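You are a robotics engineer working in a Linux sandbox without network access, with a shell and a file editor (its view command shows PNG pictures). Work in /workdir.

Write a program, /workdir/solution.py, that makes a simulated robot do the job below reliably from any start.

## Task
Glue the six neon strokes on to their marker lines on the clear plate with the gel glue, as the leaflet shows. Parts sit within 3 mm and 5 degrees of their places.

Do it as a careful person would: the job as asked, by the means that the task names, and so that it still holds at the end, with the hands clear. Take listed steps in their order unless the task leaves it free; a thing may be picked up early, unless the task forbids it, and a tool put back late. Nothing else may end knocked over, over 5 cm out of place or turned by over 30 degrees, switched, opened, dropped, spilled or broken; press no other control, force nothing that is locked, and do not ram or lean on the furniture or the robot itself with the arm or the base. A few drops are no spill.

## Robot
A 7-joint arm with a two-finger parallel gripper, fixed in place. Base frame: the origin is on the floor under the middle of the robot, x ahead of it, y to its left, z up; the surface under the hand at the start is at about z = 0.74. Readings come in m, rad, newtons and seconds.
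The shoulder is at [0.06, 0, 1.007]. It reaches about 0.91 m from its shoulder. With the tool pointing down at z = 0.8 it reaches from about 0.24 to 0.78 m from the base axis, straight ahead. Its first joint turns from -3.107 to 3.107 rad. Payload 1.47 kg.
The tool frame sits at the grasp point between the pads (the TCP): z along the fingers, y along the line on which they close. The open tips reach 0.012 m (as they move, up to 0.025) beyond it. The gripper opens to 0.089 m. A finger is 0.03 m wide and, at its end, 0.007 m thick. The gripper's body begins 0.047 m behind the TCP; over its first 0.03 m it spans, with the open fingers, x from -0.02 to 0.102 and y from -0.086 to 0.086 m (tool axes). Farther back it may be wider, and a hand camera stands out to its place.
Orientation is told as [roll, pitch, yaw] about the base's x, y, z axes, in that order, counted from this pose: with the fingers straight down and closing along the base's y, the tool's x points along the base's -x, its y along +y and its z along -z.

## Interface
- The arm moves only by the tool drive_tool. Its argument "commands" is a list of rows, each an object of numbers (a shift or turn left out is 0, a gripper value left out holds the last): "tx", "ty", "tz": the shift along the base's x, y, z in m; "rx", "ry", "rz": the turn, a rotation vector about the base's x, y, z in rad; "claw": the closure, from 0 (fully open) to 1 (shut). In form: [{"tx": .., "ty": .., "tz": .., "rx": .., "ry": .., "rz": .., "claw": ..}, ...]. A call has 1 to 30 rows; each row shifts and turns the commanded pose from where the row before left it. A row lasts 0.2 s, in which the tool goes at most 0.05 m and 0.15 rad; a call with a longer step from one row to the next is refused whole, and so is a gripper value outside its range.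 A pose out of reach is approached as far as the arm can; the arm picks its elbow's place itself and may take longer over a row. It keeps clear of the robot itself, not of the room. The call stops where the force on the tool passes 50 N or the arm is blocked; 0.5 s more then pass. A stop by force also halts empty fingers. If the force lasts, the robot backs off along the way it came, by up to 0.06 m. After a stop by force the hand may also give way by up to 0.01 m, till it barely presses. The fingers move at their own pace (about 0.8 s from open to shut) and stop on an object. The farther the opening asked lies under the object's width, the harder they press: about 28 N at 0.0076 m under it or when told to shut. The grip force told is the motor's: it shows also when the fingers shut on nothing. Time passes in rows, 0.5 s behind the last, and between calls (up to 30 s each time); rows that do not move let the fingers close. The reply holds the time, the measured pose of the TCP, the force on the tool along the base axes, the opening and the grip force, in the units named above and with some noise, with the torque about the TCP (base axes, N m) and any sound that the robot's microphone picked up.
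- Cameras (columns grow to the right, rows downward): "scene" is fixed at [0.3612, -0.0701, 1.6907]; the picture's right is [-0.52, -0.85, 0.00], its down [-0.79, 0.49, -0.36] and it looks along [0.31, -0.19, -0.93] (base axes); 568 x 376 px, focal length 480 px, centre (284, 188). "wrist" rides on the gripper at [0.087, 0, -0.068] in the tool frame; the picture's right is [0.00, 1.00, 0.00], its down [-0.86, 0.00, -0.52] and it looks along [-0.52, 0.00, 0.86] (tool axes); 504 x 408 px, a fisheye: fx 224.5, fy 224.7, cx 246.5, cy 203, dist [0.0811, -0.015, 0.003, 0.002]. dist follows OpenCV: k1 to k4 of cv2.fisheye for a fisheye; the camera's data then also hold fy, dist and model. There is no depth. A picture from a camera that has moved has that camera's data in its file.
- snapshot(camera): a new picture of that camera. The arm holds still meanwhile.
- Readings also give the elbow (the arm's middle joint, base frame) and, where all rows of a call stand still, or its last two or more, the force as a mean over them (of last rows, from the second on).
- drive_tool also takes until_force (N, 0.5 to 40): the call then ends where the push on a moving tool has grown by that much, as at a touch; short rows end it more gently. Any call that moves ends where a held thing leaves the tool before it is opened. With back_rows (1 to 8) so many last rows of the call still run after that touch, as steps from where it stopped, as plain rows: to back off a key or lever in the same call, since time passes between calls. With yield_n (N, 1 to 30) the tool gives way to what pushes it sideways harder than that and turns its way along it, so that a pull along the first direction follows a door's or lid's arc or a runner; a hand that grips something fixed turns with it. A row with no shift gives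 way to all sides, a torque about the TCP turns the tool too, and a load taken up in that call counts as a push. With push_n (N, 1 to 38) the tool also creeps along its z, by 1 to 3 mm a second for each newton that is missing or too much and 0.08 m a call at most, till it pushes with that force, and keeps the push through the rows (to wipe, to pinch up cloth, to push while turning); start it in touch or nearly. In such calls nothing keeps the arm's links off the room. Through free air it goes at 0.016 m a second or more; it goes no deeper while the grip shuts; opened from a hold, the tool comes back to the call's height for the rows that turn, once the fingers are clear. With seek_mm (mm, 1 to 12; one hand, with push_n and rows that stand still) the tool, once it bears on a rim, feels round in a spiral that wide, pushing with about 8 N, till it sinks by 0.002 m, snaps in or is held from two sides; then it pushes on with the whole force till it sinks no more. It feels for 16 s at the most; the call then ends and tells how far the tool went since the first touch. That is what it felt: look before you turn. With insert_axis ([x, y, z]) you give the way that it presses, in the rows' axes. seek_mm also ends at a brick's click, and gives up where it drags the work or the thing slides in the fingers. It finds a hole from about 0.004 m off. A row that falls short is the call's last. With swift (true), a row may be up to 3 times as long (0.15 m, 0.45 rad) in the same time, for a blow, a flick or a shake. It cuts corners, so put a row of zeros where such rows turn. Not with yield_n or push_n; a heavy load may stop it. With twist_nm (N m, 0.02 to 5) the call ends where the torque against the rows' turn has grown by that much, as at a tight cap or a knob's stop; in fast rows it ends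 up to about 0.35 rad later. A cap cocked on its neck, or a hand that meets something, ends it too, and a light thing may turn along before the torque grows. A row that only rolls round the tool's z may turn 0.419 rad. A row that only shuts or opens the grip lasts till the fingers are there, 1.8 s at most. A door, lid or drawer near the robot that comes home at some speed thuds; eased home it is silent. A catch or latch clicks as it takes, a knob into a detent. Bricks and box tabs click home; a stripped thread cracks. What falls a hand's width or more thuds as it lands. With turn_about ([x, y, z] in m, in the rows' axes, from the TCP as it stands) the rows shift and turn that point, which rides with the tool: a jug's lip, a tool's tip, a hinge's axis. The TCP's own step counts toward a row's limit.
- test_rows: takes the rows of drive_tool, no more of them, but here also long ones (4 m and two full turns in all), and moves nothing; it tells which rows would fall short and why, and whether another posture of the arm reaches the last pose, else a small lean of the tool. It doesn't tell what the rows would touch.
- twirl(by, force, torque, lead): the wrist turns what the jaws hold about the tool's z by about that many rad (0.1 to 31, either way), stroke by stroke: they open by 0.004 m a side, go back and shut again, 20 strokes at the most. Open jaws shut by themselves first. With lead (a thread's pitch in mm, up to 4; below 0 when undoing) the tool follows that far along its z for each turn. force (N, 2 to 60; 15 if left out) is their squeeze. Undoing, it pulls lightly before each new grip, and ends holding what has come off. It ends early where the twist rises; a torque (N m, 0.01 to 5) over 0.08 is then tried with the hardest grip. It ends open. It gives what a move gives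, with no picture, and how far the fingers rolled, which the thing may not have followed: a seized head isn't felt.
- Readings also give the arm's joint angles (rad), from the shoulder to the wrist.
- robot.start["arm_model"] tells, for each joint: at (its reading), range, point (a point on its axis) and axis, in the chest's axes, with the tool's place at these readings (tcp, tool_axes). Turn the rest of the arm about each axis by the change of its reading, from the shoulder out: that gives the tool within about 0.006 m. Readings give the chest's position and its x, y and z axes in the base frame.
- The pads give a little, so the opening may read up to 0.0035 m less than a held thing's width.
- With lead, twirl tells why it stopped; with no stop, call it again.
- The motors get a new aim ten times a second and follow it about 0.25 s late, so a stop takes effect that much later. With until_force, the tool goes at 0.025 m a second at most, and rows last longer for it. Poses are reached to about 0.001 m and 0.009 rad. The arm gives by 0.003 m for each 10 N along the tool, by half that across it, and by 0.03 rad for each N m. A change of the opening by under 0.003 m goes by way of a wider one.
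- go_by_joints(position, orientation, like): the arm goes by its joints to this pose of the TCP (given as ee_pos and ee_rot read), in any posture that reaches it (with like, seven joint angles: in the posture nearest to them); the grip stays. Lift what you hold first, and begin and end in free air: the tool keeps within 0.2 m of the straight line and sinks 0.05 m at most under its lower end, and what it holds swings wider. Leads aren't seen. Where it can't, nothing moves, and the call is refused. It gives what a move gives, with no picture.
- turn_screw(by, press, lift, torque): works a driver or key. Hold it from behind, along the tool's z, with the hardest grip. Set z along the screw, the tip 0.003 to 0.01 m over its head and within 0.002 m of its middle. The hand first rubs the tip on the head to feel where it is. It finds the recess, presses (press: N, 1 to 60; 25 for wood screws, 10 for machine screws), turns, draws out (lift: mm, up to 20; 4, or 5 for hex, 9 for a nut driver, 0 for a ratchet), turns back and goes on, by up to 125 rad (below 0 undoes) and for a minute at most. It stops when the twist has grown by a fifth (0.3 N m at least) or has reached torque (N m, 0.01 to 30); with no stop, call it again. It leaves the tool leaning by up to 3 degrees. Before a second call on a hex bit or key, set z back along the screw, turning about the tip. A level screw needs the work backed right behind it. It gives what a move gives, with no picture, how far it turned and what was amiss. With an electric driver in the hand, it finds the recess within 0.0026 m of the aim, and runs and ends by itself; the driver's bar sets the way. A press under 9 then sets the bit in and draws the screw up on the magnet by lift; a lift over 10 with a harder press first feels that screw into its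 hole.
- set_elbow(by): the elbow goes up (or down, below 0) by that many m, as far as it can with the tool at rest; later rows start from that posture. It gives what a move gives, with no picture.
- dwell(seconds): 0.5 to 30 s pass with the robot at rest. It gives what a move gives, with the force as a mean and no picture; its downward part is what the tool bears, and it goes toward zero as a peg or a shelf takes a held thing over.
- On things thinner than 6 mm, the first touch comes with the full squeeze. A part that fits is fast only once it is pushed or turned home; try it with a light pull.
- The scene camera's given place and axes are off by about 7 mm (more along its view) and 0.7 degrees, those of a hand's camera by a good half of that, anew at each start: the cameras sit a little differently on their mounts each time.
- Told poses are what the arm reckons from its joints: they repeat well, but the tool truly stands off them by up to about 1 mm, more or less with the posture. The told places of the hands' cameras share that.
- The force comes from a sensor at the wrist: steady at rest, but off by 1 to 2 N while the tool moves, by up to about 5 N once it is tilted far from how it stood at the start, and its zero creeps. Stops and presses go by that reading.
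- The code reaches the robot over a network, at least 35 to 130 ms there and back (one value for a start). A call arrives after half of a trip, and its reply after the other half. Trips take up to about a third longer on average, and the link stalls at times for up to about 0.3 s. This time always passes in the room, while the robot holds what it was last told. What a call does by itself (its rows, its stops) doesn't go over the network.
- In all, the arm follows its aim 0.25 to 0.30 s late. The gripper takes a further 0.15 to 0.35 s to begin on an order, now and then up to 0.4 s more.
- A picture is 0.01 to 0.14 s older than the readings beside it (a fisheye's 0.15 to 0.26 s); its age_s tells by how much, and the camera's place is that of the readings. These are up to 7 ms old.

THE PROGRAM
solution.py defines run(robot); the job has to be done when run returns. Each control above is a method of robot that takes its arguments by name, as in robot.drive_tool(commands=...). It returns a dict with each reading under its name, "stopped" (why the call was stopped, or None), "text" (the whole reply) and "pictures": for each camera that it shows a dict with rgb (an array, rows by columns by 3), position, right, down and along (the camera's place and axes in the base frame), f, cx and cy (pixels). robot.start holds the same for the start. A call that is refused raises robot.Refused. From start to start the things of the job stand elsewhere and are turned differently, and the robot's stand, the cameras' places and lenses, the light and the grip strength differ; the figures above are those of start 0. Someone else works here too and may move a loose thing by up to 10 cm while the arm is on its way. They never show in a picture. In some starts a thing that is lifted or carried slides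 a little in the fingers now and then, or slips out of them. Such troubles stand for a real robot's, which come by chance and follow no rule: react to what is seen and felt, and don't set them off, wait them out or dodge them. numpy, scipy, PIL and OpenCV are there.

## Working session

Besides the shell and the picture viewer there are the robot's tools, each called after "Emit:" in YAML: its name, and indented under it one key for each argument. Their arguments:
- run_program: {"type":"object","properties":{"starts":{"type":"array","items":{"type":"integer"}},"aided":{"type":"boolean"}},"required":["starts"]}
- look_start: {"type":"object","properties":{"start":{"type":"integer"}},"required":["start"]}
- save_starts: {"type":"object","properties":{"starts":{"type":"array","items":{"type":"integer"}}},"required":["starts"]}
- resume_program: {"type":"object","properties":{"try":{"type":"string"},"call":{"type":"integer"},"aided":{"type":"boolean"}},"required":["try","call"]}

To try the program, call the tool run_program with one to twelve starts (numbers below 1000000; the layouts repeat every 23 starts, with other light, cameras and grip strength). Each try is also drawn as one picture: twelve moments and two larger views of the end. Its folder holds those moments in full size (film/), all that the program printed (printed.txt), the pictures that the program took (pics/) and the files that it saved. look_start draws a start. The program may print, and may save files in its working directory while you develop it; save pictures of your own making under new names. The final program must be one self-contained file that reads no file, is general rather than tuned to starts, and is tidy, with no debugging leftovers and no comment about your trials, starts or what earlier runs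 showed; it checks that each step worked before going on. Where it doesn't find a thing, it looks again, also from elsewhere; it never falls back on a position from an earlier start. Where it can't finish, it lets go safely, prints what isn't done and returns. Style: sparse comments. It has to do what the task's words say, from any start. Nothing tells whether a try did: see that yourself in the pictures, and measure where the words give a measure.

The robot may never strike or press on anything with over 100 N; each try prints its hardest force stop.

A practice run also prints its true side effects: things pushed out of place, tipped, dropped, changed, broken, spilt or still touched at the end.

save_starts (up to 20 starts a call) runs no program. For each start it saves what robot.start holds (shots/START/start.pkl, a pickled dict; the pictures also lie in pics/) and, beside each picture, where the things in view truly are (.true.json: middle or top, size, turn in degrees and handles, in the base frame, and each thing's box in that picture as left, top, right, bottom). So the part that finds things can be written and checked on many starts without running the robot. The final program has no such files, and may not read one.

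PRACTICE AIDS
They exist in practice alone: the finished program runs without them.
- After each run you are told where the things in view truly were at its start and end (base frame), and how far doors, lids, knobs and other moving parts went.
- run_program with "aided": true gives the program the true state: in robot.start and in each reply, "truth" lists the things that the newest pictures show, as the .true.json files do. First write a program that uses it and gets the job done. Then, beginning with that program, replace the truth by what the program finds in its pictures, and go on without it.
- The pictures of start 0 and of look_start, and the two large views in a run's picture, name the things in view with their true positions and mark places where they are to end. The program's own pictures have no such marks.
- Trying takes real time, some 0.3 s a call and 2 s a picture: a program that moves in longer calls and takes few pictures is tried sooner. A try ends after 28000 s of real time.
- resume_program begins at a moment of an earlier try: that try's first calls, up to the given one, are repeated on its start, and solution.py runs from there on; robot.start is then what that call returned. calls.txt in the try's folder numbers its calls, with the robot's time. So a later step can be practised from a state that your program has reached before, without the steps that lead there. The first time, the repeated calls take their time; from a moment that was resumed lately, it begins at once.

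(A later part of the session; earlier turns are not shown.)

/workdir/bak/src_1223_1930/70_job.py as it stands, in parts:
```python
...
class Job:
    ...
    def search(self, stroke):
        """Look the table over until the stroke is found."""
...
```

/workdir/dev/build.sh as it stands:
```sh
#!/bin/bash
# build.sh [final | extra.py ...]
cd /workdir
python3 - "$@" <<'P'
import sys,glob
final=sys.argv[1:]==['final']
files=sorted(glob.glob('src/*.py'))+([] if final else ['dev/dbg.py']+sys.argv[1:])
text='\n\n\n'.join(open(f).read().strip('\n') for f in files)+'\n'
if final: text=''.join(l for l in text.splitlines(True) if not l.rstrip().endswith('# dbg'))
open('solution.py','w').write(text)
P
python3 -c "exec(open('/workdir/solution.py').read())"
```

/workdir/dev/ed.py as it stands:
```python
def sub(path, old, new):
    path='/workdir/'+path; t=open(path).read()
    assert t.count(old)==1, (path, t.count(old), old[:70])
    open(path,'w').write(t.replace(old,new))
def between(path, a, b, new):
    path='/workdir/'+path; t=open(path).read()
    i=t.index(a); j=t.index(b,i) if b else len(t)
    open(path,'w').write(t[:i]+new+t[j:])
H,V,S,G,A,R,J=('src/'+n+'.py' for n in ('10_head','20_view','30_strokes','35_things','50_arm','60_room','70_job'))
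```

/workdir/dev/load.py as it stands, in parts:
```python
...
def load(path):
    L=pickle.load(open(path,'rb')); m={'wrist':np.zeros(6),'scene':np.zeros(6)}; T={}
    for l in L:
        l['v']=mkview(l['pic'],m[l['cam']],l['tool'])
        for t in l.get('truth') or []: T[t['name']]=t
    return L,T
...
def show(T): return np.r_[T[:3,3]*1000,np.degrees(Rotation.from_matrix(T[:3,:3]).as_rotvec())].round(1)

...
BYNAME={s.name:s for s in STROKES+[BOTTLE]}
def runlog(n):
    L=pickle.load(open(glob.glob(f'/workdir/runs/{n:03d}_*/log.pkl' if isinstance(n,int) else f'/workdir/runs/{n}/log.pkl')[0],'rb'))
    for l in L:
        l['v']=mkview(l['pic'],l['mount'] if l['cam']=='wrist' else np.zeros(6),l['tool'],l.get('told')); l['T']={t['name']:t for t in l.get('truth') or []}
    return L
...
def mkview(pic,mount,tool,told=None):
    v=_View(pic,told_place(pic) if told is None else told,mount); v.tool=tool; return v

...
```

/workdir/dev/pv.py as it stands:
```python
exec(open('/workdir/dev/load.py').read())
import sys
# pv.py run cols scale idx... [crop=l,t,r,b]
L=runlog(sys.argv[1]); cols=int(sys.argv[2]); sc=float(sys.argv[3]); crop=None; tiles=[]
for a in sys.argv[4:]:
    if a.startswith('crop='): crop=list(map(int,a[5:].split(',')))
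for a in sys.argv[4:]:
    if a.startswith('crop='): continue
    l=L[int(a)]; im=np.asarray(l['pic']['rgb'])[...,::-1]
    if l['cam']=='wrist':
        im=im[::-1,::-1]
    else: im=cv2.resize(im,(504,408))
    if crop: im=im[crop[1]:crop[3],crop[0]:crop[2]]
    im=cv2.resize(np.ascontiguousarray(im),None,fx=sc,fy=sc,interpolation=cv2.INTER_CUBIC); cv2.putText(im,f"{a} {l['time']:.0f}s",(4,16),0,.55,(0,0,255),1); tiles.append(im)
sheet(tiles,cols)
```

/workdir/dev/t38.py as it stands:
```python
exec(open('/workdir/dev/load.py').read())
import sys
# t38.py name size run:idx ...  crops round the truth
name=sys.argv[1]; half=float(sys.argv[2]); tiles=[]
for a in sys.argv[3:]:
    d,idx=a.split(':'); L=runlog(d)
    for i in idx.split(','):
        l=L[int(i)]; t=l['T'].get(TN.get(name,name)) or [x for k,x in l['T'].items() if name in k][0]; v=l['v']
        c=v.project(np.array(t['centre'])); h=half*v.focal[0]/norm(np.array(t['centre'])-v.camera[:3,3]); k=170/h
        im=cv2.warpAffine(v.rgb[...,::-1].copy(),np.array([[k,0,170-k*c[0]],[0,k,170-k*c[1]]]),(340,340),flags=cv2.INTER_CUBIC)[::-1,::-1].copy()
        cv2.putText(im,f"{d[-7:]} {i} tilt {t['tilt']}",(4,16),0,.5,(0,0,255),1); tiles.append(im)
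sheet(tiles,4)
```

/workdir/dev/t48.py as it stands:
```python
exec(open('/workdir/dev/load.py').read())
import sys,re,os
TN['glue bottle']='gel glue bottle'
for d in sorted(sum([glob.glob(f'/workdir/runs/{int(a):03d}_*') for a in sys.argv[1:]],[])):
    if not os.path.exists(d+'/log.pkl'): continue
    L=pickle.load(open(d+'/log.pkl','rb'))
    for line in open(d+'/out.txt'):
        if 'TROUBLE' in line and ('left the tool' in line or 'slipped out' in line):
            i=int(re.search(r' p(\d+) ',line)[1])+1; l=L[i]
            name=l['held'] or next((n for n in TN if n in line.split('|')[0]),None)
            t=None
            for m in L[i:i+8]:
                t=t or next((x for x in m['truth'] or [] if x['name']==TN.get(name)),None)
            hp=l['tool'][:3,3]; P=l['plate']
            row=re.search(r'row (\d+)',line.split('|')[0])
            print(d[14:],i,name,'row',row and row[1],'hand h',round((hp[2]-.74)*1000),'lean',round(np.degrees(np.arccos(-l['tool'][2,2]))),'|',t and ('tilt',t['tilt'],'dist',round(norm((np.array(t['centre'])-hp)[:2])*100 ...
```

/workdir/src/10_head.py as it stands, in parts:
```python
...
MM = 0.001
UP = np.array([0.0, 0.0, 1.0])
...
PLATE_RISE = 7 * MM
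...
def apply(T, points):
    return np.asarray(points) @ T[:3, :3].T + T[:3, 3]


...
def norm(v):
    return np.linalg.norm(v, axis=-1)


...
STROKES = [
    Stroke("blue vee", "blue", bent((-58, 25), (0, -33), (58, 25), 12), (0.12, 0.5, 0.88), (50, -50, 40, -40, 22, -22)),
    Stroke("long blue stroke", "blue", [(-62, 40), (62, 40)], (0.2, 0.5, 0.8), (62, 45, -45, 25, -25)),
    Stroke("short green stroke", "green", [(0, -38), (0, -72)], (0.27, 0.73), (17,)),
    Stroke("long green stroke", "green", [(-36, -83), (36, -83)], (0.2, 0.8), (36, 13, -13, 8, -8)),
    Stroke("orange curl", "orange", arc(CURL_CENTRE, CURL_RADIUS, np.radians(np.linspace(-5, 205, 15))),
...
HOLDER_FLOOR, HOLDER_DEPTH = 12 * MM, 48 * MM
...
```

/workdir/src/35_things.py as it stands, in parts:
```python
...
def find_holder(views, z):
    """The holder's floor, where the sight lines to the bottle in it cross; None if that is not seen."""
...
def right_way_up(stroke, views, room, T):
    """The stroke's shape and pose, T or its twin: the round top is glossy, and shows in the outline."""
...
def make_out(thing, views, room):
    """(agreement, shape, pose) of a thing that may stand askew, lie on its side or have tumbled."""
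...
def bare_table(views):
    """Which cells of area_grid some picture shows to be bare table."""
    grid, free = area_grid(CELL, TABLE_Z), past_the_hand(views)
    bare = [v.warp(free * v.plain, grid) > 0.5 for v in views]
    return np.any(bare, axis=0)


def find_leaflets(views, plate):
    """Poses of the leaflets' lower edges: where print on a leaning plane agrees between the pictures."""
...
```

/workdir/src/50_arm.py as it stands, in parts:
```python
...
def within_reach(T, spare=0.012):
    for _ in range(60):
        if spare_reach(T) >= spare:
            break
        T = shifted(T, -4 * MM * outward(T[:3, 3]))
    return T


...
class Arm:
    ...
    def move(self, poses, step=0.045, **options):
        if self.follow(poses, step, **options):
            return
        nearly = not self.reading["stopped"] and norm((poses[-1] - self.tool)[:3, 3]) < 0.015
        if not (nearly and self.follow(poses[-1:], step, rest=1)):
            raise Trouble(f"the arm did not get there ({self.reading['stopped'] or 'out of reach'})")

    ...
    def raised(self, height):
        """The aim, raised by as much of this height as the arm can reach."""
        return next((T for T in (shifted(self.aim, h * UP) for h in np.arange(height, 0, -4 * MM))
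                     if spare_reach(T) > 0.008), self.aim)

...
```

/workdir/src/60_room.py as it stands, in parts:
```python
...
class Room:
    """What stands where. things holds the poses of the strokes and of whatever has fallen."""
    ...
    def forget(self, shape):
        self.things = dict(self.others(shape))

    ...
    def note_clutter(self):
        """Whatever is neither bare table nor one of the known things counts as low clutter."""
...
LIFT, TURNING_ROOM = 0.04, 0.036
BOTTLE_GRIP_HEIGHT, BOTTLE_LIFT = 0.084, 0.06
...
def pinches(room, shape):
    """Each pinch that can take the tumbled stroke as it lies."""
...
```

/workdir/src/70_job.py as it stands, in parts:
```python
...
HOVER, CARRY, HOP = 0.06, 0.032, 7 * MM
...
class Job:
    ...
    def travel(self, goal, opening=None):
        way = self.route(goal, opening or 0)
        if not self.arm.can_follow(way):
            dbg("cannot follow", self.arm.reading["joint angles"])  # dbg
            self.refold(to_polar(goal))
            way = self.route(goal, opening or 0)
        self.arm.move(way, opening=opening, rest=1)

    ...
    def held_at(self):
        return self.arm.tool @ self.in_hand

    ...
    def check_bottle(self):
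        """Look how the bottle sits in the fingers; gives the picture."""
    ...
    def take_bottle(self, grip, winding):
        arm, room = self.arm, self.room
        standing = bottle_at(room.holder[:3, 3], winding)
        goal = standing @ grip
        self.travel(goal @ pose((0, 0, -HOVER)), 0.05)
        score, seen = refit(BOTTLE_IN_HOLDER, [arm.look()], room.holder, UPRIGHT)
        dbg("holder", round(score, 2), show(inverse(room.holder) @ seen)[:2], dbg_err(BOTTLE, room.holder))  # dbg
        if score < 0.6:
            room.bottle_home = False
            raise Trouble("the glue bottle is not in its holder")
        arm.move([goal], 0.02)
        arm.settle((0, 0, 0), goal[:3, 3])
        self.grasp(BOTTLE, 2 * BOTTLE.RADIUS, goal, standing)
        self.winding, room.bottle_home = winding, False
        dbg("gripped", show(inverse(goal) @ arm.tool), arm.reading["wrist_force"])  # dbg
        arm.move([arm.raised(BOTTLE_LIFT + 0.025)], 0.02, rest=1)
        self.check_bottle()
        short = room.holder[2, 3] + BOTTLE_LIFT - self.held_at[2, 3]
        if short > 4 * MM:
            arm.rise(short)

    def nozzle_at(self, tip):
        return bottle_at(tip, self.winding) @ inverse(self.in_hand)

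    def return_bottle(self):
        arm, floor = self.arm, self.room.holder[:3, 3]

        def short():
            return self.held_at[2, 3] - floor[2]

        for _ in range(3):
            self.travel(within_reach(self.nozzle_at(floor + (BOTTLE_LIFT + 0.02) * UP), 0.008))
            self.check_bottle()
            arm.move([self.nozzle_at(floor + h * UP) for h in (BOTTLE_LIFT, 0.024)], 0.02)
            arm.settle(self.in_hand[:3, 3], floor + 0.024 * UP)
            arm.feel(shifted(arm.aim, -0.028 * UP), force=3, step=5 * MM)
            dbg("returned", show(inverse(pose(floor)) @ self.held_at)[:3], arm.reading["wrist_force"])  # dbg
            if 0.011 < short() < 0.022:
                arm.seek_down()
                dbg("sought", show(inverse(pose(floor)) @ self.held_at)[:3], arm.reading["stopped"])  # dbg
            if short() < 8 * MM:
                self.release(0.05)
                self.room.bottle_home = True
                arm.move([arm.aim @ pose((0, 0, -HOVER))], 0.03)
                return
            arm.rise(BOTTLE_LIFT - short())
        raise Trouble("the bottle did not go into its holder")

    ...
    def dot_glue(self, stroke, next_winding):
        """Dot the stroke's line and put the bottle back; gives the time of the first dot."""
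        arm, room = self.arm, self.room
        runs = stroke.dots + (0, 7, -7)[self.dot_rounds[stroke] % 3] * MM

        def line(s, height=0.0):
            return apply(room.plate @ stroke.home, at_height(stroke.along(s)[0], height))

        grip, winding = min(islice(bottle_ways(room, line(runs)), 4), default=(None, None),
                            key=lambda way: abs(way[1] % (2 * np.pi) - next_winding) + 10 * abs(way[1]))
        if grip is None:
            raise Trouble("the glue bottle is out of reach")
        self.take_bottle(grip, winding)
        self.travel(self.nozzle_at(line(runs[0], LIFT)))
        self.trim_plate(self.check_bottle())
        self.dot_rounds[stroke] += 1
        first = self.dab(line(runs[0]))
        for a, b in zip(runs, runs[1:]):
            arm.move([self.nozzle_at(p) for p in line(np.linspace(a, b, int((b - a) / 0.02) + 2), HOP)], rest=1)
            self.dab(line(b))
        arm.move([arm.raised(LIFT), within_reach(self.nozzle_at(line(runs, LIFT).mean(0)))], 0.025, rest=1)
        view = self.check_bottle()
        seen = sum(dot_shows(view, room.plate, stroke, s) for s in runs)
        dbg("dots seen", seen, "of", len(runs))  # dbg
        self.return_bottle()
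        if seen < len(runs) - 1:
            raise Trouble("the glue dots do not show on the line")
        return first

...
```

View /tmp/a.png

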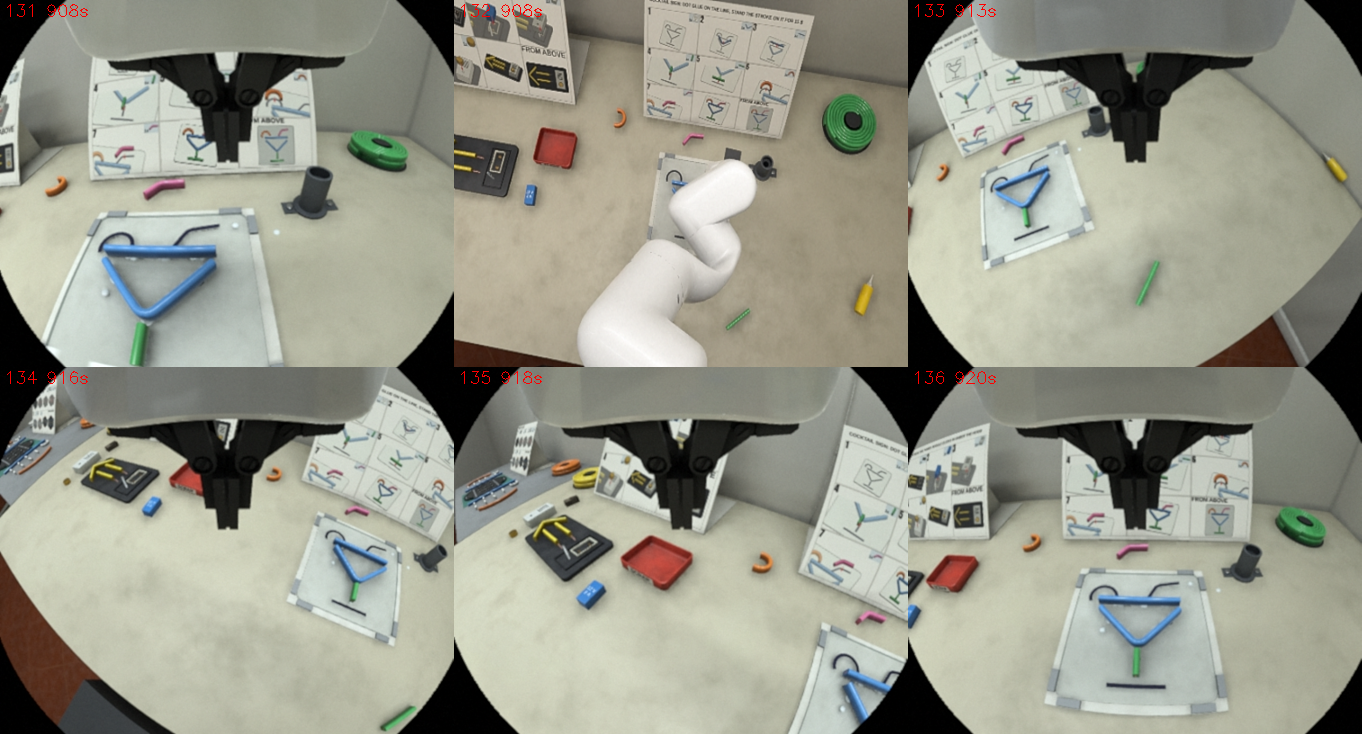

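```bash
cd /workdir; grep -h "hold glue" runs/03[0247]_*/out.txt | sed -E 's/ +/ /g; s/\[ /[/g' | python3 -c "
import sys,re
for l in sys.stdin:
    m=re.search(r'bottle (\S+) \[(.*?)\]',l); v=[float(x) for x in m[2].split()]
    if abs(v[2])>3 or abs(v[4])>2: print(m[1],v[2],v[4],end=' | ')
"; echo; grep -c "hold glue" runs/037_*/out.txt | tr '\n' ' ' | sed 's/runs.037_start//g; s/.out.txt//g'; echo; grep -h " dot " runs/03[0247]_*/out.txt | sed -E 's/ +/ /g; s/\[ /[/g' | awk '{z=$6+0; if (z>2.5||z<-2.5) printf "%s ", z}'; echo; grep -h " down " runs/03[0247]_*/out.txt | sed -E 's/ +/ /g; s/\[ /[/g' | awk '{z=$6+0; if (z>2.5||z<-2.5) printf "%s ", z}'; echo; grep -n "fingers did not" -B3 runs/037_start111/out.txt | cut -c1-200; python3 dev/sum.py 37 104 | tail -22 | cut -c1-170
```

```text
0.95 -4.4 0.0 | 0.94 -3.5 -0.0 | 0.86 3.1 0.0 | 0.85 3.2 -0.0 | 0.86 5.6 0.0 | 0.86 -4.5 -0.0 | 0.93 -3.2 -0.0 | 0.93 -3.1 0.0 | 0.9 -3.3 -0.0 | 0.77 -16.8 0.0 | 0.81 -4.3 0.0 | 0.88 -3.3 -0.0 | 0.87 -3.4 -0.0 | 0.89 -4.0 -0.0 | 0.94 -4.1 -0.0 | 0.81 -35.8 -0.0 | 0.8 -4.5 -0.0 | 
100:30 101:24 102:24 103:27 104:32 105:27 106:30 107:24 108:24 109:24 110:24 111:25 
4 3.9 2.8 3.9 3.8 2.8 3.2 2.6 2.8 4 
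14.3 3 2.6 3.6 4.2 4.7 4.5 2.6 3.2 2.8 4.3 12.1 12.1 4.5 3.6 
148- 686.9 p101 hold glue bottle 0.9 [-0.  -0.2  0.3 -0.5  0.   0. ] 0.0256 old err [-0.7 -0.4 -0.6] tilt 0 new err [-0.7 -0.2 -0.3] tilt 0
149- 691.1 p101 returned [0.4 0.4 0. ] [-0.2, 0.7, 0.9]
150- 698.1 p102 over short green stroke 0.99 [ 0.1  0.  -0.3] err [-1.  -0.  -0.6] -0 tilt 0 cost 0.0
151: 704.3 p102 TROUBLE the fingers did not close on the short green stroke |  0.798] elbow: [0.2992, -0.0372, 1.1802] joints allow a turn about the tool's z of: [2.443, -4.712] chest position: [0.000
    !  387.6 p48 made out glue bottle 0.45 Fallen [ 795.8 -251.4 741.3 -2.7 5.9 55.8] 6
    !  402.9 p52 made out glue bottle 0.78 Fallen [ 798.8 -249.8 741.6 -0.1 0.1 64. ] 0
    !  402.9 p52 seen Fallen err [-1.2 -0.1 1.3] tilt 90
    !  443.4 p58 made out glue bottle 0.86 Fallen [ 597.5 -314. 739.7 0.1 -0.1 90.7] 0
    !  443.4 p58 seen Fallen err [-0.3 0.1 -0.7] tilt 90
    !  505.9 p65 hold glue bottle 0.94 [-0. -0.1 -4.1 -0.1 -0. 0. ] 0.0255 old err [ 0.2 -0.5 4.1] tilt 1 new err [ 0.2 -0.5 0. ] tilt 1
  long green  r0/0.05 age 33.7 [-1. -2. 0.] 1.0 tilt 1 n-0.1 n-1.2
    !  604.2 p74 TROUBLE the arm did not get there (stopped in row 12: the held thing left the tool; the commanded pose is now the measured one) 
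    !  618.9 p81 made out glue bottle 0.61 Fallen [808.6 -60.7 742.9 10.6 -1.7 165.3] 7
    !  636.2 p85 made out glue bottle 0.86 Fallen [803.7 -61. 745.5 0.1 10.1 -13.5] 10
    !  636.2 p85 seen Fallen err [-2.3 -0.6 1.8] tilt 98
    !  685.1 p91 made out glue bottle 0.88 Fallen [676.8 68.8 740.4 0.5 -0.5 90.3] 1
    !  685.1 p91 seen Fallen err [-0.1 -0.2 -0.1] tilt 90
  orange cur  n6.8 n6.8 age 32.7 [0.6 0. 0. ] -1.0 tilt 0 n1.6 n1.2
    !  858.7 p109 TROUBLE the arm did not get there (stopped in row 16: the held thing left the tool; the commanded pose is now the measured one) 
    !  881.6 p116 made out pink hook 0.65 Tumbled [ 721.3 -283.8 756.4 164.4 -7.4 -63. ] 138
    !  900.7 p120 made out pink hook 0.8 Tumbled [ 725.2 -268.5 746. -18.4 -61.6 51.6] 62
    !  900.7 p120 twin 62 0 0.528 h 1.5
    !  900.7 p120 twin 120 0 0.354 h 2.5
    !  900.7 p120 seen Tumbled err [ 0.3 0.8 -0.3] tilt 118 / 120
    !  909.9 p120 TROUBLE the pink hook lies where the hand cannot take it 
  pink hook  
```

```bash
cd /workdir; cat > /tmp/e.py <<'E'
exec(open('/workdir/dev/ed.py').read())
sub(J,'''        arm.move([arm.raised(BOTTLE_LIFT + 0.025)], 0.02, rest=1)
''','''        arm.move([arm.raised(BOTTLE_LIFT)], 0.02, rest=1)
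''')
sub(J,'''    def return_bottle(self):
        arm, floor = self.arm, self.room.holder[:3, 3]

        def short():
            return self.held_at[2, 3] - floor[2]

        for _ in range(3):
            self.travel(within_reach(self.nozzle_at(floor + (BOTTLE_LIFT + 0.02) * UP), 0.008))
            self.check_bottle()
''','''    def off_the_holder(self):
        """Tool poses that take the bottle from over its holder down to carrying height."""
        floor = self.room.holder[:3, 3]
        way = (self.room.plate[:3, 3] - floor) * [1, 1, 0]
        return [within_reach(self.nozzle_at(floor + way * aside / norm(way) + height * UP), 0.008)
                for aside, height in ((0, BOTTLE_LIFT), (0.03, BOTTLE_LIFT), (0.05, CARRY - HOLDER_FLOOR))]

    def return_bottle(self):
        arm, floor = self.arm, self.room.holder[:3, 3]

        def short():
            return self.held_at[2, 3] - floor[2]

        *way_up, foot = self.off_the_holder()
        self.travel(foot)
        self.check_bottle()
        arm.move(self.off_the_holder()[1::-1], 0.025, rest=1)
        for _ in range(3):
            self.check_bottle()
''')
sub(J,'''        self.travel(self.nozzle_at(line(runs[0], LIFT)))
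''','''        arm.move(self.off_the_holder(), 0.025)
        self.travel(self.nozzle_at(line(runs[0], low)))
''')
sub(J,'''        arm.move([arm.raised(LIFT), within_reach(self.nozzle_at(line(runs, LIFT).mean(0)))], 0.025, rest=1)
''','''        arm.move([arm.raised(low), within_reach(self.nozzle_at(line(runs, low).mean(0)))], 0.025, rest=1)
''')
sub(J,'''        runs = stroke.dots + (0, 7, -7)[self.dot_rounds[stroke] % 3] * MM
''','''        runs, low = stroke.dots + (0, 7, -7)[self.dot_rounds[stroke] % 3] * MM, CARRY - PLATE_RISE
''')
sub(J,'''        *way_up, foot = self.off_the_holder()
        self.travel(foot)
''','''        self.travel(self.off_the_holder()[-1])
''')
E
python3 /tmp/e.py; dev/build.sh
```

```text
(no output)
```

Emit:
run_program:
  starts: [103,111,105,5]
  aided: true

```text
start 103: the program ran to its end; ended at 716 s after 475 calls; force stops 0; side effects: none; picture: runs/038_start103/film.png
truly, at the start (base frame, m): blue neon vee middle [0.623, 0.076, 0.748], turned 177.0 degrees; long blue neon stroke middle [0.391, -0.084, 0.748], turned 133.0 degrees; short green neon stroke middle [0.565, -0.36, 0.748], turned 75.0 degrees; long green neon stroke middle [0.462, -0.282, 0.748], turned 33.0 degrees; orange neon curl middle [0.751, 0.152, 0.748], turned 84.0 degrees; pink neon hook middle [0.654, -0.275, 0.748], turned -178.0 degrees; gel glue bottle middle [0.735, -0.325, 0.8], turned -90.0 degrees
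truly, at the end (base frame, m): blue neon vee middle [0.618, -0.129, 0.756], turned -90.0 degrees; long blue neon stroke middle [0.66, -0.129, 0.756], turned 90.0 degrees; short green neon stroke middle [0.565, -0.13, 0.755], turned 90.0 degrees; long green neon stroke middle [0.536, -0.13, 0.755], turned 90.0 degrees; orange neon curl middle [0.682, -0.071, 0.755], turned -91.0 degrees; pink neon hook middle [0.647, -0.281, 0.748], turned 176.0 degrees; gel glue bottle middle [0.696, -0.259, 0.755], turned -130.0 degrees; marked clear plate middle [0.62, -0.129, 0.745], turned -90.0 degrees; cocktail sign leaflet middle [0.873, -0.212, 0.873], turned -89.0 degrees; green neon reel middle [0.895, -0.575, 0.758], turned -84.0 degrees
the arm did not get there (stopped in row 24: the held thing left the tool; the commanded pose is now the measured one); trying again
the arm did not get there (stopped in row 7: the held thing left the tool; the commanded pose is now the measured one); trying again
stopped: the glue bottle has stuck to the plate where it fell
not done: the pink hook is not glued on its line
not done: the glue bottle is not back in its holder

start 111: the program ran to its end; ended at 835 s after 628 calls; force stops 0; side effects: none; picture: runs/038_start111/film.png
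truly, at the start (base frame, m): blue neon vee middle [0.596, 0.108, 0.748], turned 22.0 degrees; long blue neon stroke middle [0.311, -0.08, 0.748], turned 101.0 degrees; short green neon stroke middle [0.561, -0.32, 0.748], turned 170.0 degrees; long green neon stroke middle [0.335, -0.286, 0.748], turned -49.0 degrees; orange neon curl middle [0.754, 0.116, 0.748], turned 170.0 degrees; pink neon hook middle [0.732, -0.111, 0.748], turned -95.0 degrees; gel glue bottle middle [0.685, -0.325, 0.8], turned -90.0 degrees; marked clear plate middle [0.57, -0.13, 0.745], turned -90.0 degrees
truly, at the end (base frame, m): blue neon vee middle [0.568, -0.13, 0.755], turned -90.0 degrees; long blue neon stroke middle [0.61, -0.13, 0.756], turned 90.0 degrees; short green neon stroke middle [0.537, -0.244, 0.747], turned 72.0 degrees; long green neon stroke middle [0.335, -0.286, 0.748], turned -49.0 degrees; orange neon curl middle [0.754, 0.116, 0.748], turned 170.0 degrees; pink neon hook middle [0.732, -0.111, 0.748], turned -95.0 degrees; gel glue bottle middle [0.684, -0.324, 0.8], turned -35.0 degrees; marked clear plate middle [0.57, -0.129, 0.745], turned -90.0 degrees; cocktail sign leaflet middle [0.871, -0.163, 0.873], turned -90.0 degrees; green neon reel middle [0.845, -0.575, 0.758], turned -84.0 degrees
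the arm did not get there (stopped in row 3: the held thing left the tool; the commanded pose is now the measured one); trying again
the arm did not get there (stopped in row 2: the held thing left the tool; the commanded pose is now the measured one); trying again
the arm did not get there (stopped in row 17: the held thing left the tool; the commanded pose is now the measured one); trying again
the arm did not get there (stopped in row 11: the held thing left the tool; the commanded pose is now the measured one); trying again
the arm did not get there (stopped in row 12: the held thing left the tool; the commanded pose is now the measured one); trying again
the short green stroke lies where the hand cannot take it; trying again
the short green stroke lies where the hand cannot take it; trying again
the short green stroke lies where the hand cannot take it; trying again
the short green stroke lies where the hand cannot take it; trying again
the short green stroke lies where the hand cannot take it; trying again
the short green stroke lies where the hand cannot take it; trying again
stopped: the short green stroke lies where the hand cannot take it
not done: the short green stroke is not glued on its line
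not done: the long green stroke is not glued on its line
not done: the orange curl is not glued on its line
not done: the pink hook is not glued on its line

start 105: the program ran to its end; ended at 645 s after 401 calls; force stops 0; side effects: none; picture: runs/038_start105/film.png
truly, at the start (base frame, m): blue neon vee middle [0.502, 0.131, 0.748], turned -166.0 degrees; long blue neon stroke middle [0.334, -0.067, 0.748], turned 22.0 degrees; short green neon stroke middle [0.727, -0.283, 0.748], turned -148.0 degrees; long green neon stroke middle [0.499, -0.398, 0.748], turned 27.0 degrees; orange neon curl middle [0.59, -0.015, 0.748], turned -38.0 degrees; pink neon hook middle [0.371, -0.22, 0.748], turned -85.0 degrees; marked clear plate middle [0.57, -0.18, 0.745], turned -90.0 degrees; new module middle [0.52, 0.275, 0.749], turned -84.0 degrees
truly, at the end (base frame, m): blue neon vee middle [0.568, -0.179, 0.755], turned -90.0 degrees; long blue neon stroke middle [0.61, -0.18, 0.755], turned 90.0 degrees; short green neon stroke middle [0.515, -0.18, 0.755], turned -90.0 degrees; long green neon stroke middle [0.487, -0.18, 0.755], turned 90.0 degrees; orange neon curl middle [0.628, -0.122, 0.755], turned -90.0 degrees; pink neon hook middle [0.638, -0.217, 0.755], turned -90.0 degrees; marked clear plate middle [0.57, -0.18, 0.745], turned -90.0 degrees; gel glue bottle middle [0.686, -0.375, 0.8], turned -93.0 degrees; cocktail sign leaflet middle [0.869, -0.18, 0.873], turned -90.0 degrees

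start 5: the program ran to its end; ended at 739 s after 473 calls; force stops 0; side effects: none; picture: runs/038_start5/film.png
truly, at the start (base frame, m): blue neon vee middle [0.626, 0.016, 0.748], turned 84.0 degrees; long blue neon stroke middle [0.37, -0.082, 0.748], turned -3.0 degrees; short green neon stroke middle [0.425, -0.178, 0.748], turned -116.0 degrees; long green neon stroke middle [0.708, -0.503, 0.748], turned -8.0 degrees; orange neon curl middle [0.701, 0.046, 0.748], turned -98.0 degrees; pink neon hook middle [0.416, -0.393, 0.748], turned 85.0 degrees; new module middle [0.57, 0.275, 0.749], turned -84.0 degrees; arrow sign board middle [0.62, 0.465, 0.763], turned -90.0 degrees; scrap tray middle [0.695, 0.235, 0.752], turned -90.0 degrees
truly, at the end (base frame, m): blue neon vee middle [0.618, -0.18, 0.756], turned -90.0 degrees; long blue neon stroke middle [0.659, -0.179, 0.755], turned -90.0 degrees; short green neon stroke middle [0.564, -0.179, 0.756], turned -90.0 degrees; long green neon stroke middle [0.536, -0.179, 0.755], turned 90.0 degrees; orange neon curl middle [0.68, -0.122, 0.755], turned -90.0 degrees; pink neon hook middle [0.688, -0.217, 0.755], turned -90.0 degrees; marked clear plate middle [0.62, -0.179, 0.745], turned -90.0 degrees; gel glue bottle middle [0.736, -0.374, 0.8], turned -57.0 degrees
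the arm did not get there (stopped in row 5: the held thing left the tool; the commanded pose is now the measured one); trying again
```

```bash
cd /workdir; python3 dev/t48.py 38 | cut -c1-150; python3 dev/sum.py 38 | grep -v -E "made out|seen Fallen|final" | cut -c1-150
```

```text
038_start103 58 orange curl row 24 hand h 58 lean 0 | ('tilt', 0, 'dist', 34, 'z', 8, 'on plate', array([-132.,   90.]))
038_start103 82 glue bottle row 7 hand h 117 lean 23 | ('tilt', 83, 'dist', 71, 'z', 15, 'on plate', array([131.,  76.]))
038_start111 18 blue vee row 3 hand h 61 lean 0 | ('tilt', 0, 'dist', 25, 'z', 8, 'on plate', array([-244.,   15.]))
038_start111 32 glue bottle row 2 hand h 116 lean 23 | ('tilt', 90, 'dist', 25, 'z', 13, 'on plate', array([125.,  92.]))
038_start111 60 blue vee row 17 hand h 59 lean 0 | ('tilt', 0, 'dist', 25, 'z', 15, 'on plate', array([-35.,  13.]))
038_start111 76 glue bottle row 11 hand h 116 lean 23 | ('tilt', 90, 'dist', 52, 'z', 20, 'on plate', array([43., 49.]))
038_start111 124 short green stroke row 12 hand h 60 lean 0 | ('tilt', 108, 'dist', 72, 'z', 7, 'on plate', array([115., -32.]))
038_start5 46 glue bottle row 5 hand h 156 lean 23 | ('tilt', 90, 'dist', 178, 'z', 13, 'on plate', array([148., -57.]))
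# 038_start5
  level 0.7471 0.7465
  blue vee    age 41.1 [0. 0. 1.] 0.0 tilt 0 n0.6 n-0.9
  long blue   age 38.6 [-1. 0. 0.] 0.0 tilt 0 n0.5 n-0.6
  short gree  sought age 39.9 [-1. 0. 1.] 0.0 tilt 1 n0.5 n-0.5
    !  385.9 p45 TROUBLE the arm did not get there (stopped in row 5: the held thing left the tool; the commanded pose is now the measured one) 
    !  471.5 p63 hold glue bottle 0.81 [ 0. -0. -3.8 -0.1 0. 0. ] 0.0255 old err [-0.5 0. 4.6] tilt 0 new err [-0.5 0.1 0.8] tilt 0
  long green  sought r0.012/0 age 32.1 [-1. 0. 0.] 180.0 tilt 0 n0.2 n-0.7
  orange cur  age 36.7 [ 1.6 -1. 0. ] 0.0 tilt 0 n1.1 n-0.4
  pink hook   age 36.3 [ 0. -0.4 0. ] 0.0 tilt 0 n0.1 n-0.4
# 038_start103
  level 0.7473 0.7465
  blue vee    age 38.2 [0. 1. 1.] 0.0 tilt 0 n0.3 n-1.1
  long blue   age 38.3 [0. 0. 1.] 180.0 tilt 0 n1.1 n0.0
  short gree  age 33.4 [0. 0. 0.] 180.0 tilt 2 n1.0 n0.1
  long green  age 31.0 [-1. -1. 0.] 180.0 tilt 0 n1.8 n0.7
    !  483.1 p57 TROUBLE the arm did not get there (stopped in row 24: the held thing left the tool; the commanded pose is now the measured one) 
    !  517.6 p68 twin 2 0.015 0.369 h 1.9
    !  517.6 p68 twin 178 0 0.371 h -0.5
    !  517.6 p68 seen Stroke err [0.2 1.3 1.5] 1 tilt 0
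  orange cur  r0/0.05 age 34.9 [1.6 0. 0. ] -1.0 tilt 0 n-0.8 n-1.1
    !  649.4 p81 TROUBLE the arm did not get there (stopped in row 7: the held thing left the tool; the commanded pose is now the measured one) 
    !  714.6 p93 TROUBLE the glue bottle has stuck to the plate where it fell 
  pink hook   n4.7 n-5.6
# 038_start105
  level 0.7471 0.7462
    !  119.3 p18 carry blue vee 952 0.008 err [-0.4 0.5 4.3] -0 tilt 5
  blue vee    age 37.4 [1. 0. 0.] 0.0 tilt 0 n0.5 n-0.1
  long blue   age 43.1 [1. 0. 0.] 180.0 tilt 0 n-0.0 n-1.0
  short gree  age 37.4 [0. 0. 0.] 0.0 tilt 0 n-0.6 n-1.5
  long green  age 38.4 [1. 0. 0.] 180.0 tilt 0 n0.6 n-0.3
  orange cur  age 32.5 [-1.4 -1. 0. ] 0.0 tilt 0 n0.8 n-0.4
  pink hook   age 38.2 [ 0. -0.4 0. ] 0.0 tilt 0 n-0.2 n-1.2
# 038_start111
  level 0.7465 0.7464
    !  107.8 p17 TROUBLE the arm did not get there (stopped in row 3: the held thing left the tool; the commanded pose is now the measured one) 
    !  145.1 p28 twin 0 0.012 0.264 h 1.4
    !  145.1 p28 twin 180 0 0.251 h -1.1
    !  145.1 p28 seen Stroke err [-1.1 -0.5 0.3] -0 tilt 0
    !  171.3 p31 TROUBLE the arm did not get there (stopped in row 2: the held thing left the tool; the commanded pose is now the measured one) 
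    !  298.0 p55 hold glue bottle 0.83 [ 0. -0.1 -4.3 -0.2 -0. 0. ] 0.0256 old err [-1.3 -0.3 3.5] tilt 0 new err [-1.3 -0.2 -0.8] tilt 0
    !  337.7 p59 TROUBLE the arm did not get there (stopped in row 17: the held thing left the tool; the commanded pose is now the measured one) 
    !  373.5 p70 twin 1 0.01 0.371 h 8.5
    !  373.5 p70 twin 179 0 0.367 h 5.9
    !  373.5 p70 seen Stroke err [-1.1 -0.3 0.4] 1 tilt 0
    !  425.2 p75 TROUBLE the arm did not get there (stopped in row 11: the held thing left the tool; the commanded pose is now the measured one) 
  blue vee    n5.6 n5.6 n5.4 n5.4 age 39.5 [0. 0. 0.] 0.0 tilt 0 n0.6 n-0.8
  long blue   age 35.3 [ 0. -1. 1.] 180.0 tilt 0 n0.4 n-0.9
  short gree  sought
```

```bash
cd /workdir; grep -E "pull|took|seen|over" runs/038_start103/out.txt | tail -5 | cut -c1-150; grep -E "made out|seen|twin" runs/038_start111/out.txt | tail -4 | cut -c1-150;  python3 - <<'E'
import pickle
for d in ('038_start111','038_start103'): print(len(pickle.load(open(f'/workdir/runs/{d}/log.pkl','rb'))))
E
grep -n "cannot take" runs/038_start111/out.txt | head -1 | cut -c1-40
```

```text
 634.0 p79 over pink hook 0.97 [ 1.3 -0.6 -0.5] err [0.1 1.2 0.3] 0 tilt 0 cost 0.0
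 691.5 p92 seen Fallen err [0.8 0.5 0.7] tilt 83
 701.9 p93 over glue bottle 0.97 [-0.2  0.2  0.1] err [0.8 0.8 0.7] tilt 83 cost 0.75
 709.1 p93 pull 4.7 [-0.4, -0.7, 2.6] 0.026
 712.1 p93 pull -5.6 [-0.8, 0.1, 2.6] 0.026
 826.7 p134 made out short green stroke 0.92 Stroke [ 351.  -285.7  752.9    9.3    7.3 -142.5] 9
 826.7 p134 twin 27 0 0.332 h 5.0
 826.7 p134 twin 135 0 0.234 h 0.7
 826.7 p134 seen Tumbled err [-203.3  -48.     1.2] tilt 108 / 135
149
96
189: 826.7 p134 TROUBLE the short green 
```

```bash
cd /workdir; grep -E "made out|seen|twin" runs/038_start111/out.txt | tail -7 | head -3 | cut -c1-150; python3 dev/pv.py 038_start111 3 0.9 124 126 129 131 132 133; cp /tmp/a.png /tmp/b.png; python3 dev/t38.py "pink" 0.07 037_start104:117,118,119,120; python3 -c "
import cv2,numpy as np
a=cv2.imread('/tmp/b.png'); b=cv2.imread('/tmp/a.png'); cv2.imwrite('/tmp/a.png',np.vstack([a[:,:1360],b]))"
```

```text
 675.5 p110 dots seen 3 of 3
 763.6 p120 dots seen 2 of 2
 811.1 p130 made out short green stroke 0.85 Fallen [ 536.  -243.9  739.9    1.2    0.3  141.9] 1
```

View /tmp/a.png

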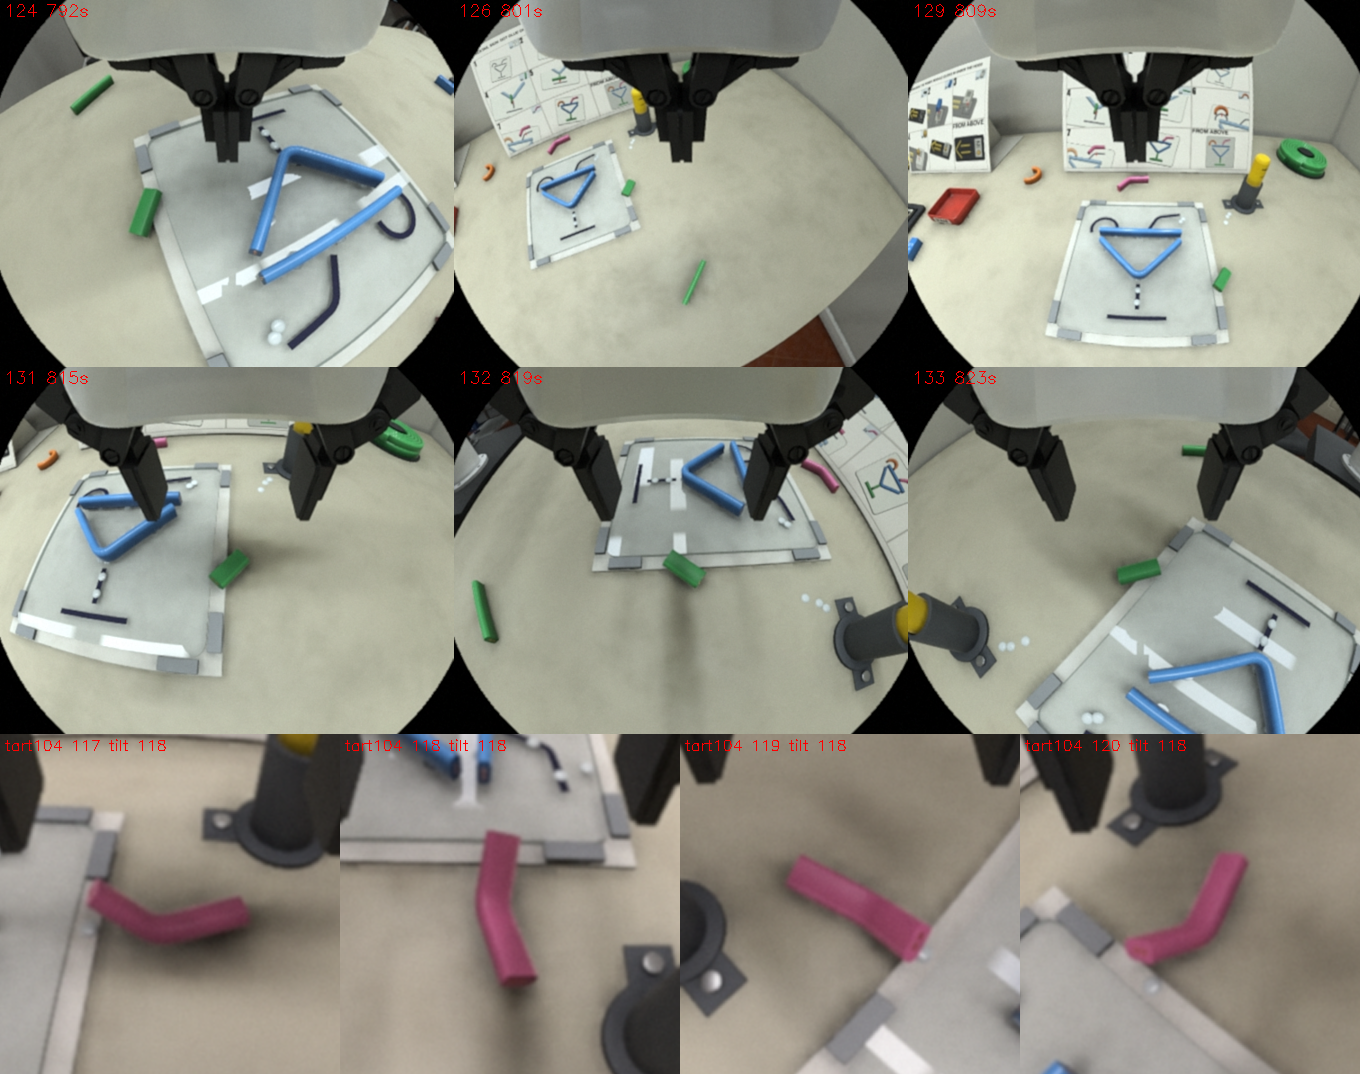

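```bash
cd /workdir; cat >> dev/load.py <<'E'
def room_at(L,i):
    W=[l for l in L if l['cam']=='wrist'][:10]; V=[mkview(l['pic'],L[12]['mount'],l['tool'],l.get('told')) for l in W]; P=L[i]['plate']
    R=Room(P,find_holder(V,P[2,3]-PLATE_RISE+HOLDER_FLOOR),find_leaflets(V,P),bare_table(V))
    R.things={BYNAME[k]:T for k,T in L[10]['strokes'].items()}; R.note_clutter()
    R.things={BYNAME[k]:T for k,T in L[i]['strokes'].items() if k!='glue bottle'}; return R
E
cat > dev/t65.py <<'E'
exec(open('/workdir/dev/load.py').read())
L=runlog('038_start111')
for i in (120,126,131): print(i,{k[:10]:show(T)[[0,1,5]].tolist() for k,T in L[i]['strokes'].items() if 'green' in k})
L=runlog('037_start104'); R=room_at(L,120); s=STROKES[5]; R.forget(s); V=[l['v'] for l in L[117:121]]
sc,sh,T=make_out(s,V,R); sh,T=right_way_up(s,V,R,T); R.things[sh]=T
print([round((T@p)[2,1],2) for p,w in sh.holds], apply(T,sh.hull)[:,2].min()-R.table)
P=list(pinches(R,sh)); print(len(P))
pickle.dump((R.plate,R.holder,R.leaflets,T),open('/tmp/h104.pkl','wb'))
E
python3 dev/t65.py
```

```text
120 {'short gree': [560.3, -319.7, 169.9], 'long green': [334.4, -285.7, 130.9]}
126 {'long green': [334.4, -285.7, 130.9]}
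131 {'long green': [334.6, -285.8, 130.6]}
  dbg made out pink hook 0.8 Tumbled [ 725.2 -268.5  746.   -18.4  -61.6   51.6] 62
  dbg twin 62 0 0.528 h 1.5
  dbg twin 120 0 0.354 h 2.5
[np.float64(-0.86), np.float64(-0.86), np.float64(-0.66), np.float64(-0.66), np.float64(-0.49), np.float64(-0.49), np.float64(-0.49)] 0.0018025398683243488
0
```

```bash
cd /workdir; grep -l "cannot take\|no room\|out of reach" runs/0[23]*/out.txt | while read f; do echo $f $(grep -B4 -m1 -E "cannot take|no room" $f | grep -E "made out|over |cannot|no room" | cut -d'|' -f1 | sed -E 's/ +/ /g' | tail -2 | cut -c1-110) ; grep -m1 survey $f | sed -E 's/ +/ /g' | cut -d' ' -f4-6,13-19; done
```

```text
runs/020_start0/out.txt 241.4 p39 TROUBLE there is no room to put the blue vee down
survey [ 619.7 found 6 leaflets [[807.7, -280.6, 0.0], [823.7,
runs/020_start2/out.txt 202.5 p33 TROUBLE there is no room to put the long blue stroke down
survey [ 570.4 6 leaflets [[754.4, -191.2, 1.0], [750.4, 260.8,
runs/020_start5/out.txt
survey [ 619.4 found 6 leaflets [[791.4, -247.8, -4.0], [811.4,
runs/021_start8/out.txt
survey [ 619. found 6 leaflets [[807.0, -198.4, 1.0], [811.0,
runs/022_start13/out.txt
survey [ 571.5 found 6 leaflets [[763.5, -167.0, 0.0], [751.5,
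runs/022_start8/out.txt
survey [ 618.9 found 6 leaflets [[806.9, -198.4, 1.0], [810.9,
runs/023_start8/out.txt
survey [ 620.3 found 6 leaflets [[804.3, -197.9, 2.0], [812.3,
runs/024_start3/out.txt
survey [ 570.1 found 6 leaflets [[734.1, -254.1, 1.0], [774.1,
runs/027_start10/out.txt
survey [ 570.3 found 6 leaflets [[722.3, -184.1, 2.0], [750.3,
runs/028_start10/out.txt 189.7 p34 made out short green stroke [0.98 0.08 0. 0. 0. 0. ] [ 381.7 -326.4 740.2 -0.1 0.2 51.3] 189.7 p34 TROUBLE there is no room to stand the short green stroke up
survey [ 570.1 found 6 leaflets [[722.1, -184.1, 2.0], [750.1,
runs/028_start2/out.txt 227.5 p43 made out short green stroke [0.99 0.09 0. 0. 0. 0. ] [ 455.7 -393.2 739.7 -0.4 0.8 49.2] 227.5 p43 TROUBLE there is no room to stand the short green stroke up
survey [ 569.6 6 leaflets [[753.6, -191.1, 1.0], [749.6, 252.9,
runs/028_start5/out.txt 246.7 p46 made out short green stroke [0.98 0.1 0. 0. 0. 0. ] [ 420.9 -188.1 740.5 -0.7 0.2 154.5] 246.7 p46 TROUBLE there is no room to stand the short green stroke up
survey [ 620.2 found 6 leaflets [[788.2, -276.0, -4.0], [812.2,
runs/030_start17/out.txt 442.3 p54 over orange curl 0.07 [-0.5 1.2 16.8] err [-19.6 17.9 -0.5] 67 tilt 0 cost 2.67 442.3 p54 TROUBLE the orange curl lies where the hand cannot take it
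survey [ 570.4 found 6 leaflets [[766.4, -121.1, 1.0], [762.4,
runs/030_start22/out.txt 431.1 p73 made out glue bottle 0.66 Fallen [ 737.3 -263. 741.6 2.5 -0.4 161.3] 431.1 p73 TROUBLE the glue bottle lies where the hand cannot take it
survey [ 570.1 6 leaflets [[730.1, -50.0, -7.0], [766.1, 450.0,
runs/030_start8/out.txt 513.3 p63 made out orange curl 0.85 Stroke [836. 39. 740.6 -1.2 0.5 0.8] 513.3 p63 TROUBLE the orange curl lies where the hand cannot take it
survey [ 620.2 found 6 leaflets [[808.2, -198.0, 1.0], [816.2,
runs/035_start9/out.txt 1171.0 p151 over pink hook 0.94 [ 0.2 0.6 -0. ] err [-0.3 -1.1 0.6] -0 tilt 0 cost 0.0 1171.0 p151 TROUBLE the short green stroke lies where the hand cannot take it
survey [570. 69.7 leaflets [[762.0, 81.7, 0.0], [770.0, 585.7, -5.0]]
runs/037_start104/out.txt 900.7 p120 made out pink hook 0.8 Tumbled [ 725.2 -268.5 746. -18.4 -61.6 51.6] 62 909.9 p120 TROUBLE the pink hook lies where the hand cannot take it
survey [ 669.6 found 6 leaflets [[849.6, -201.8, 3.0], [861.6,
runs/038_start111/out.txt 826.7 p134 made out short green stroke 0.92 Stroke [ 351. -285.7 752.9 9.3 7.3 -142.5] 9 826.7 p134 TROUBLE the short green stroke lies where the hand cannot take it
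survey [ 569.1 found 6 leaflets [[765.1, -161.8, 1.0], [757.1,
```

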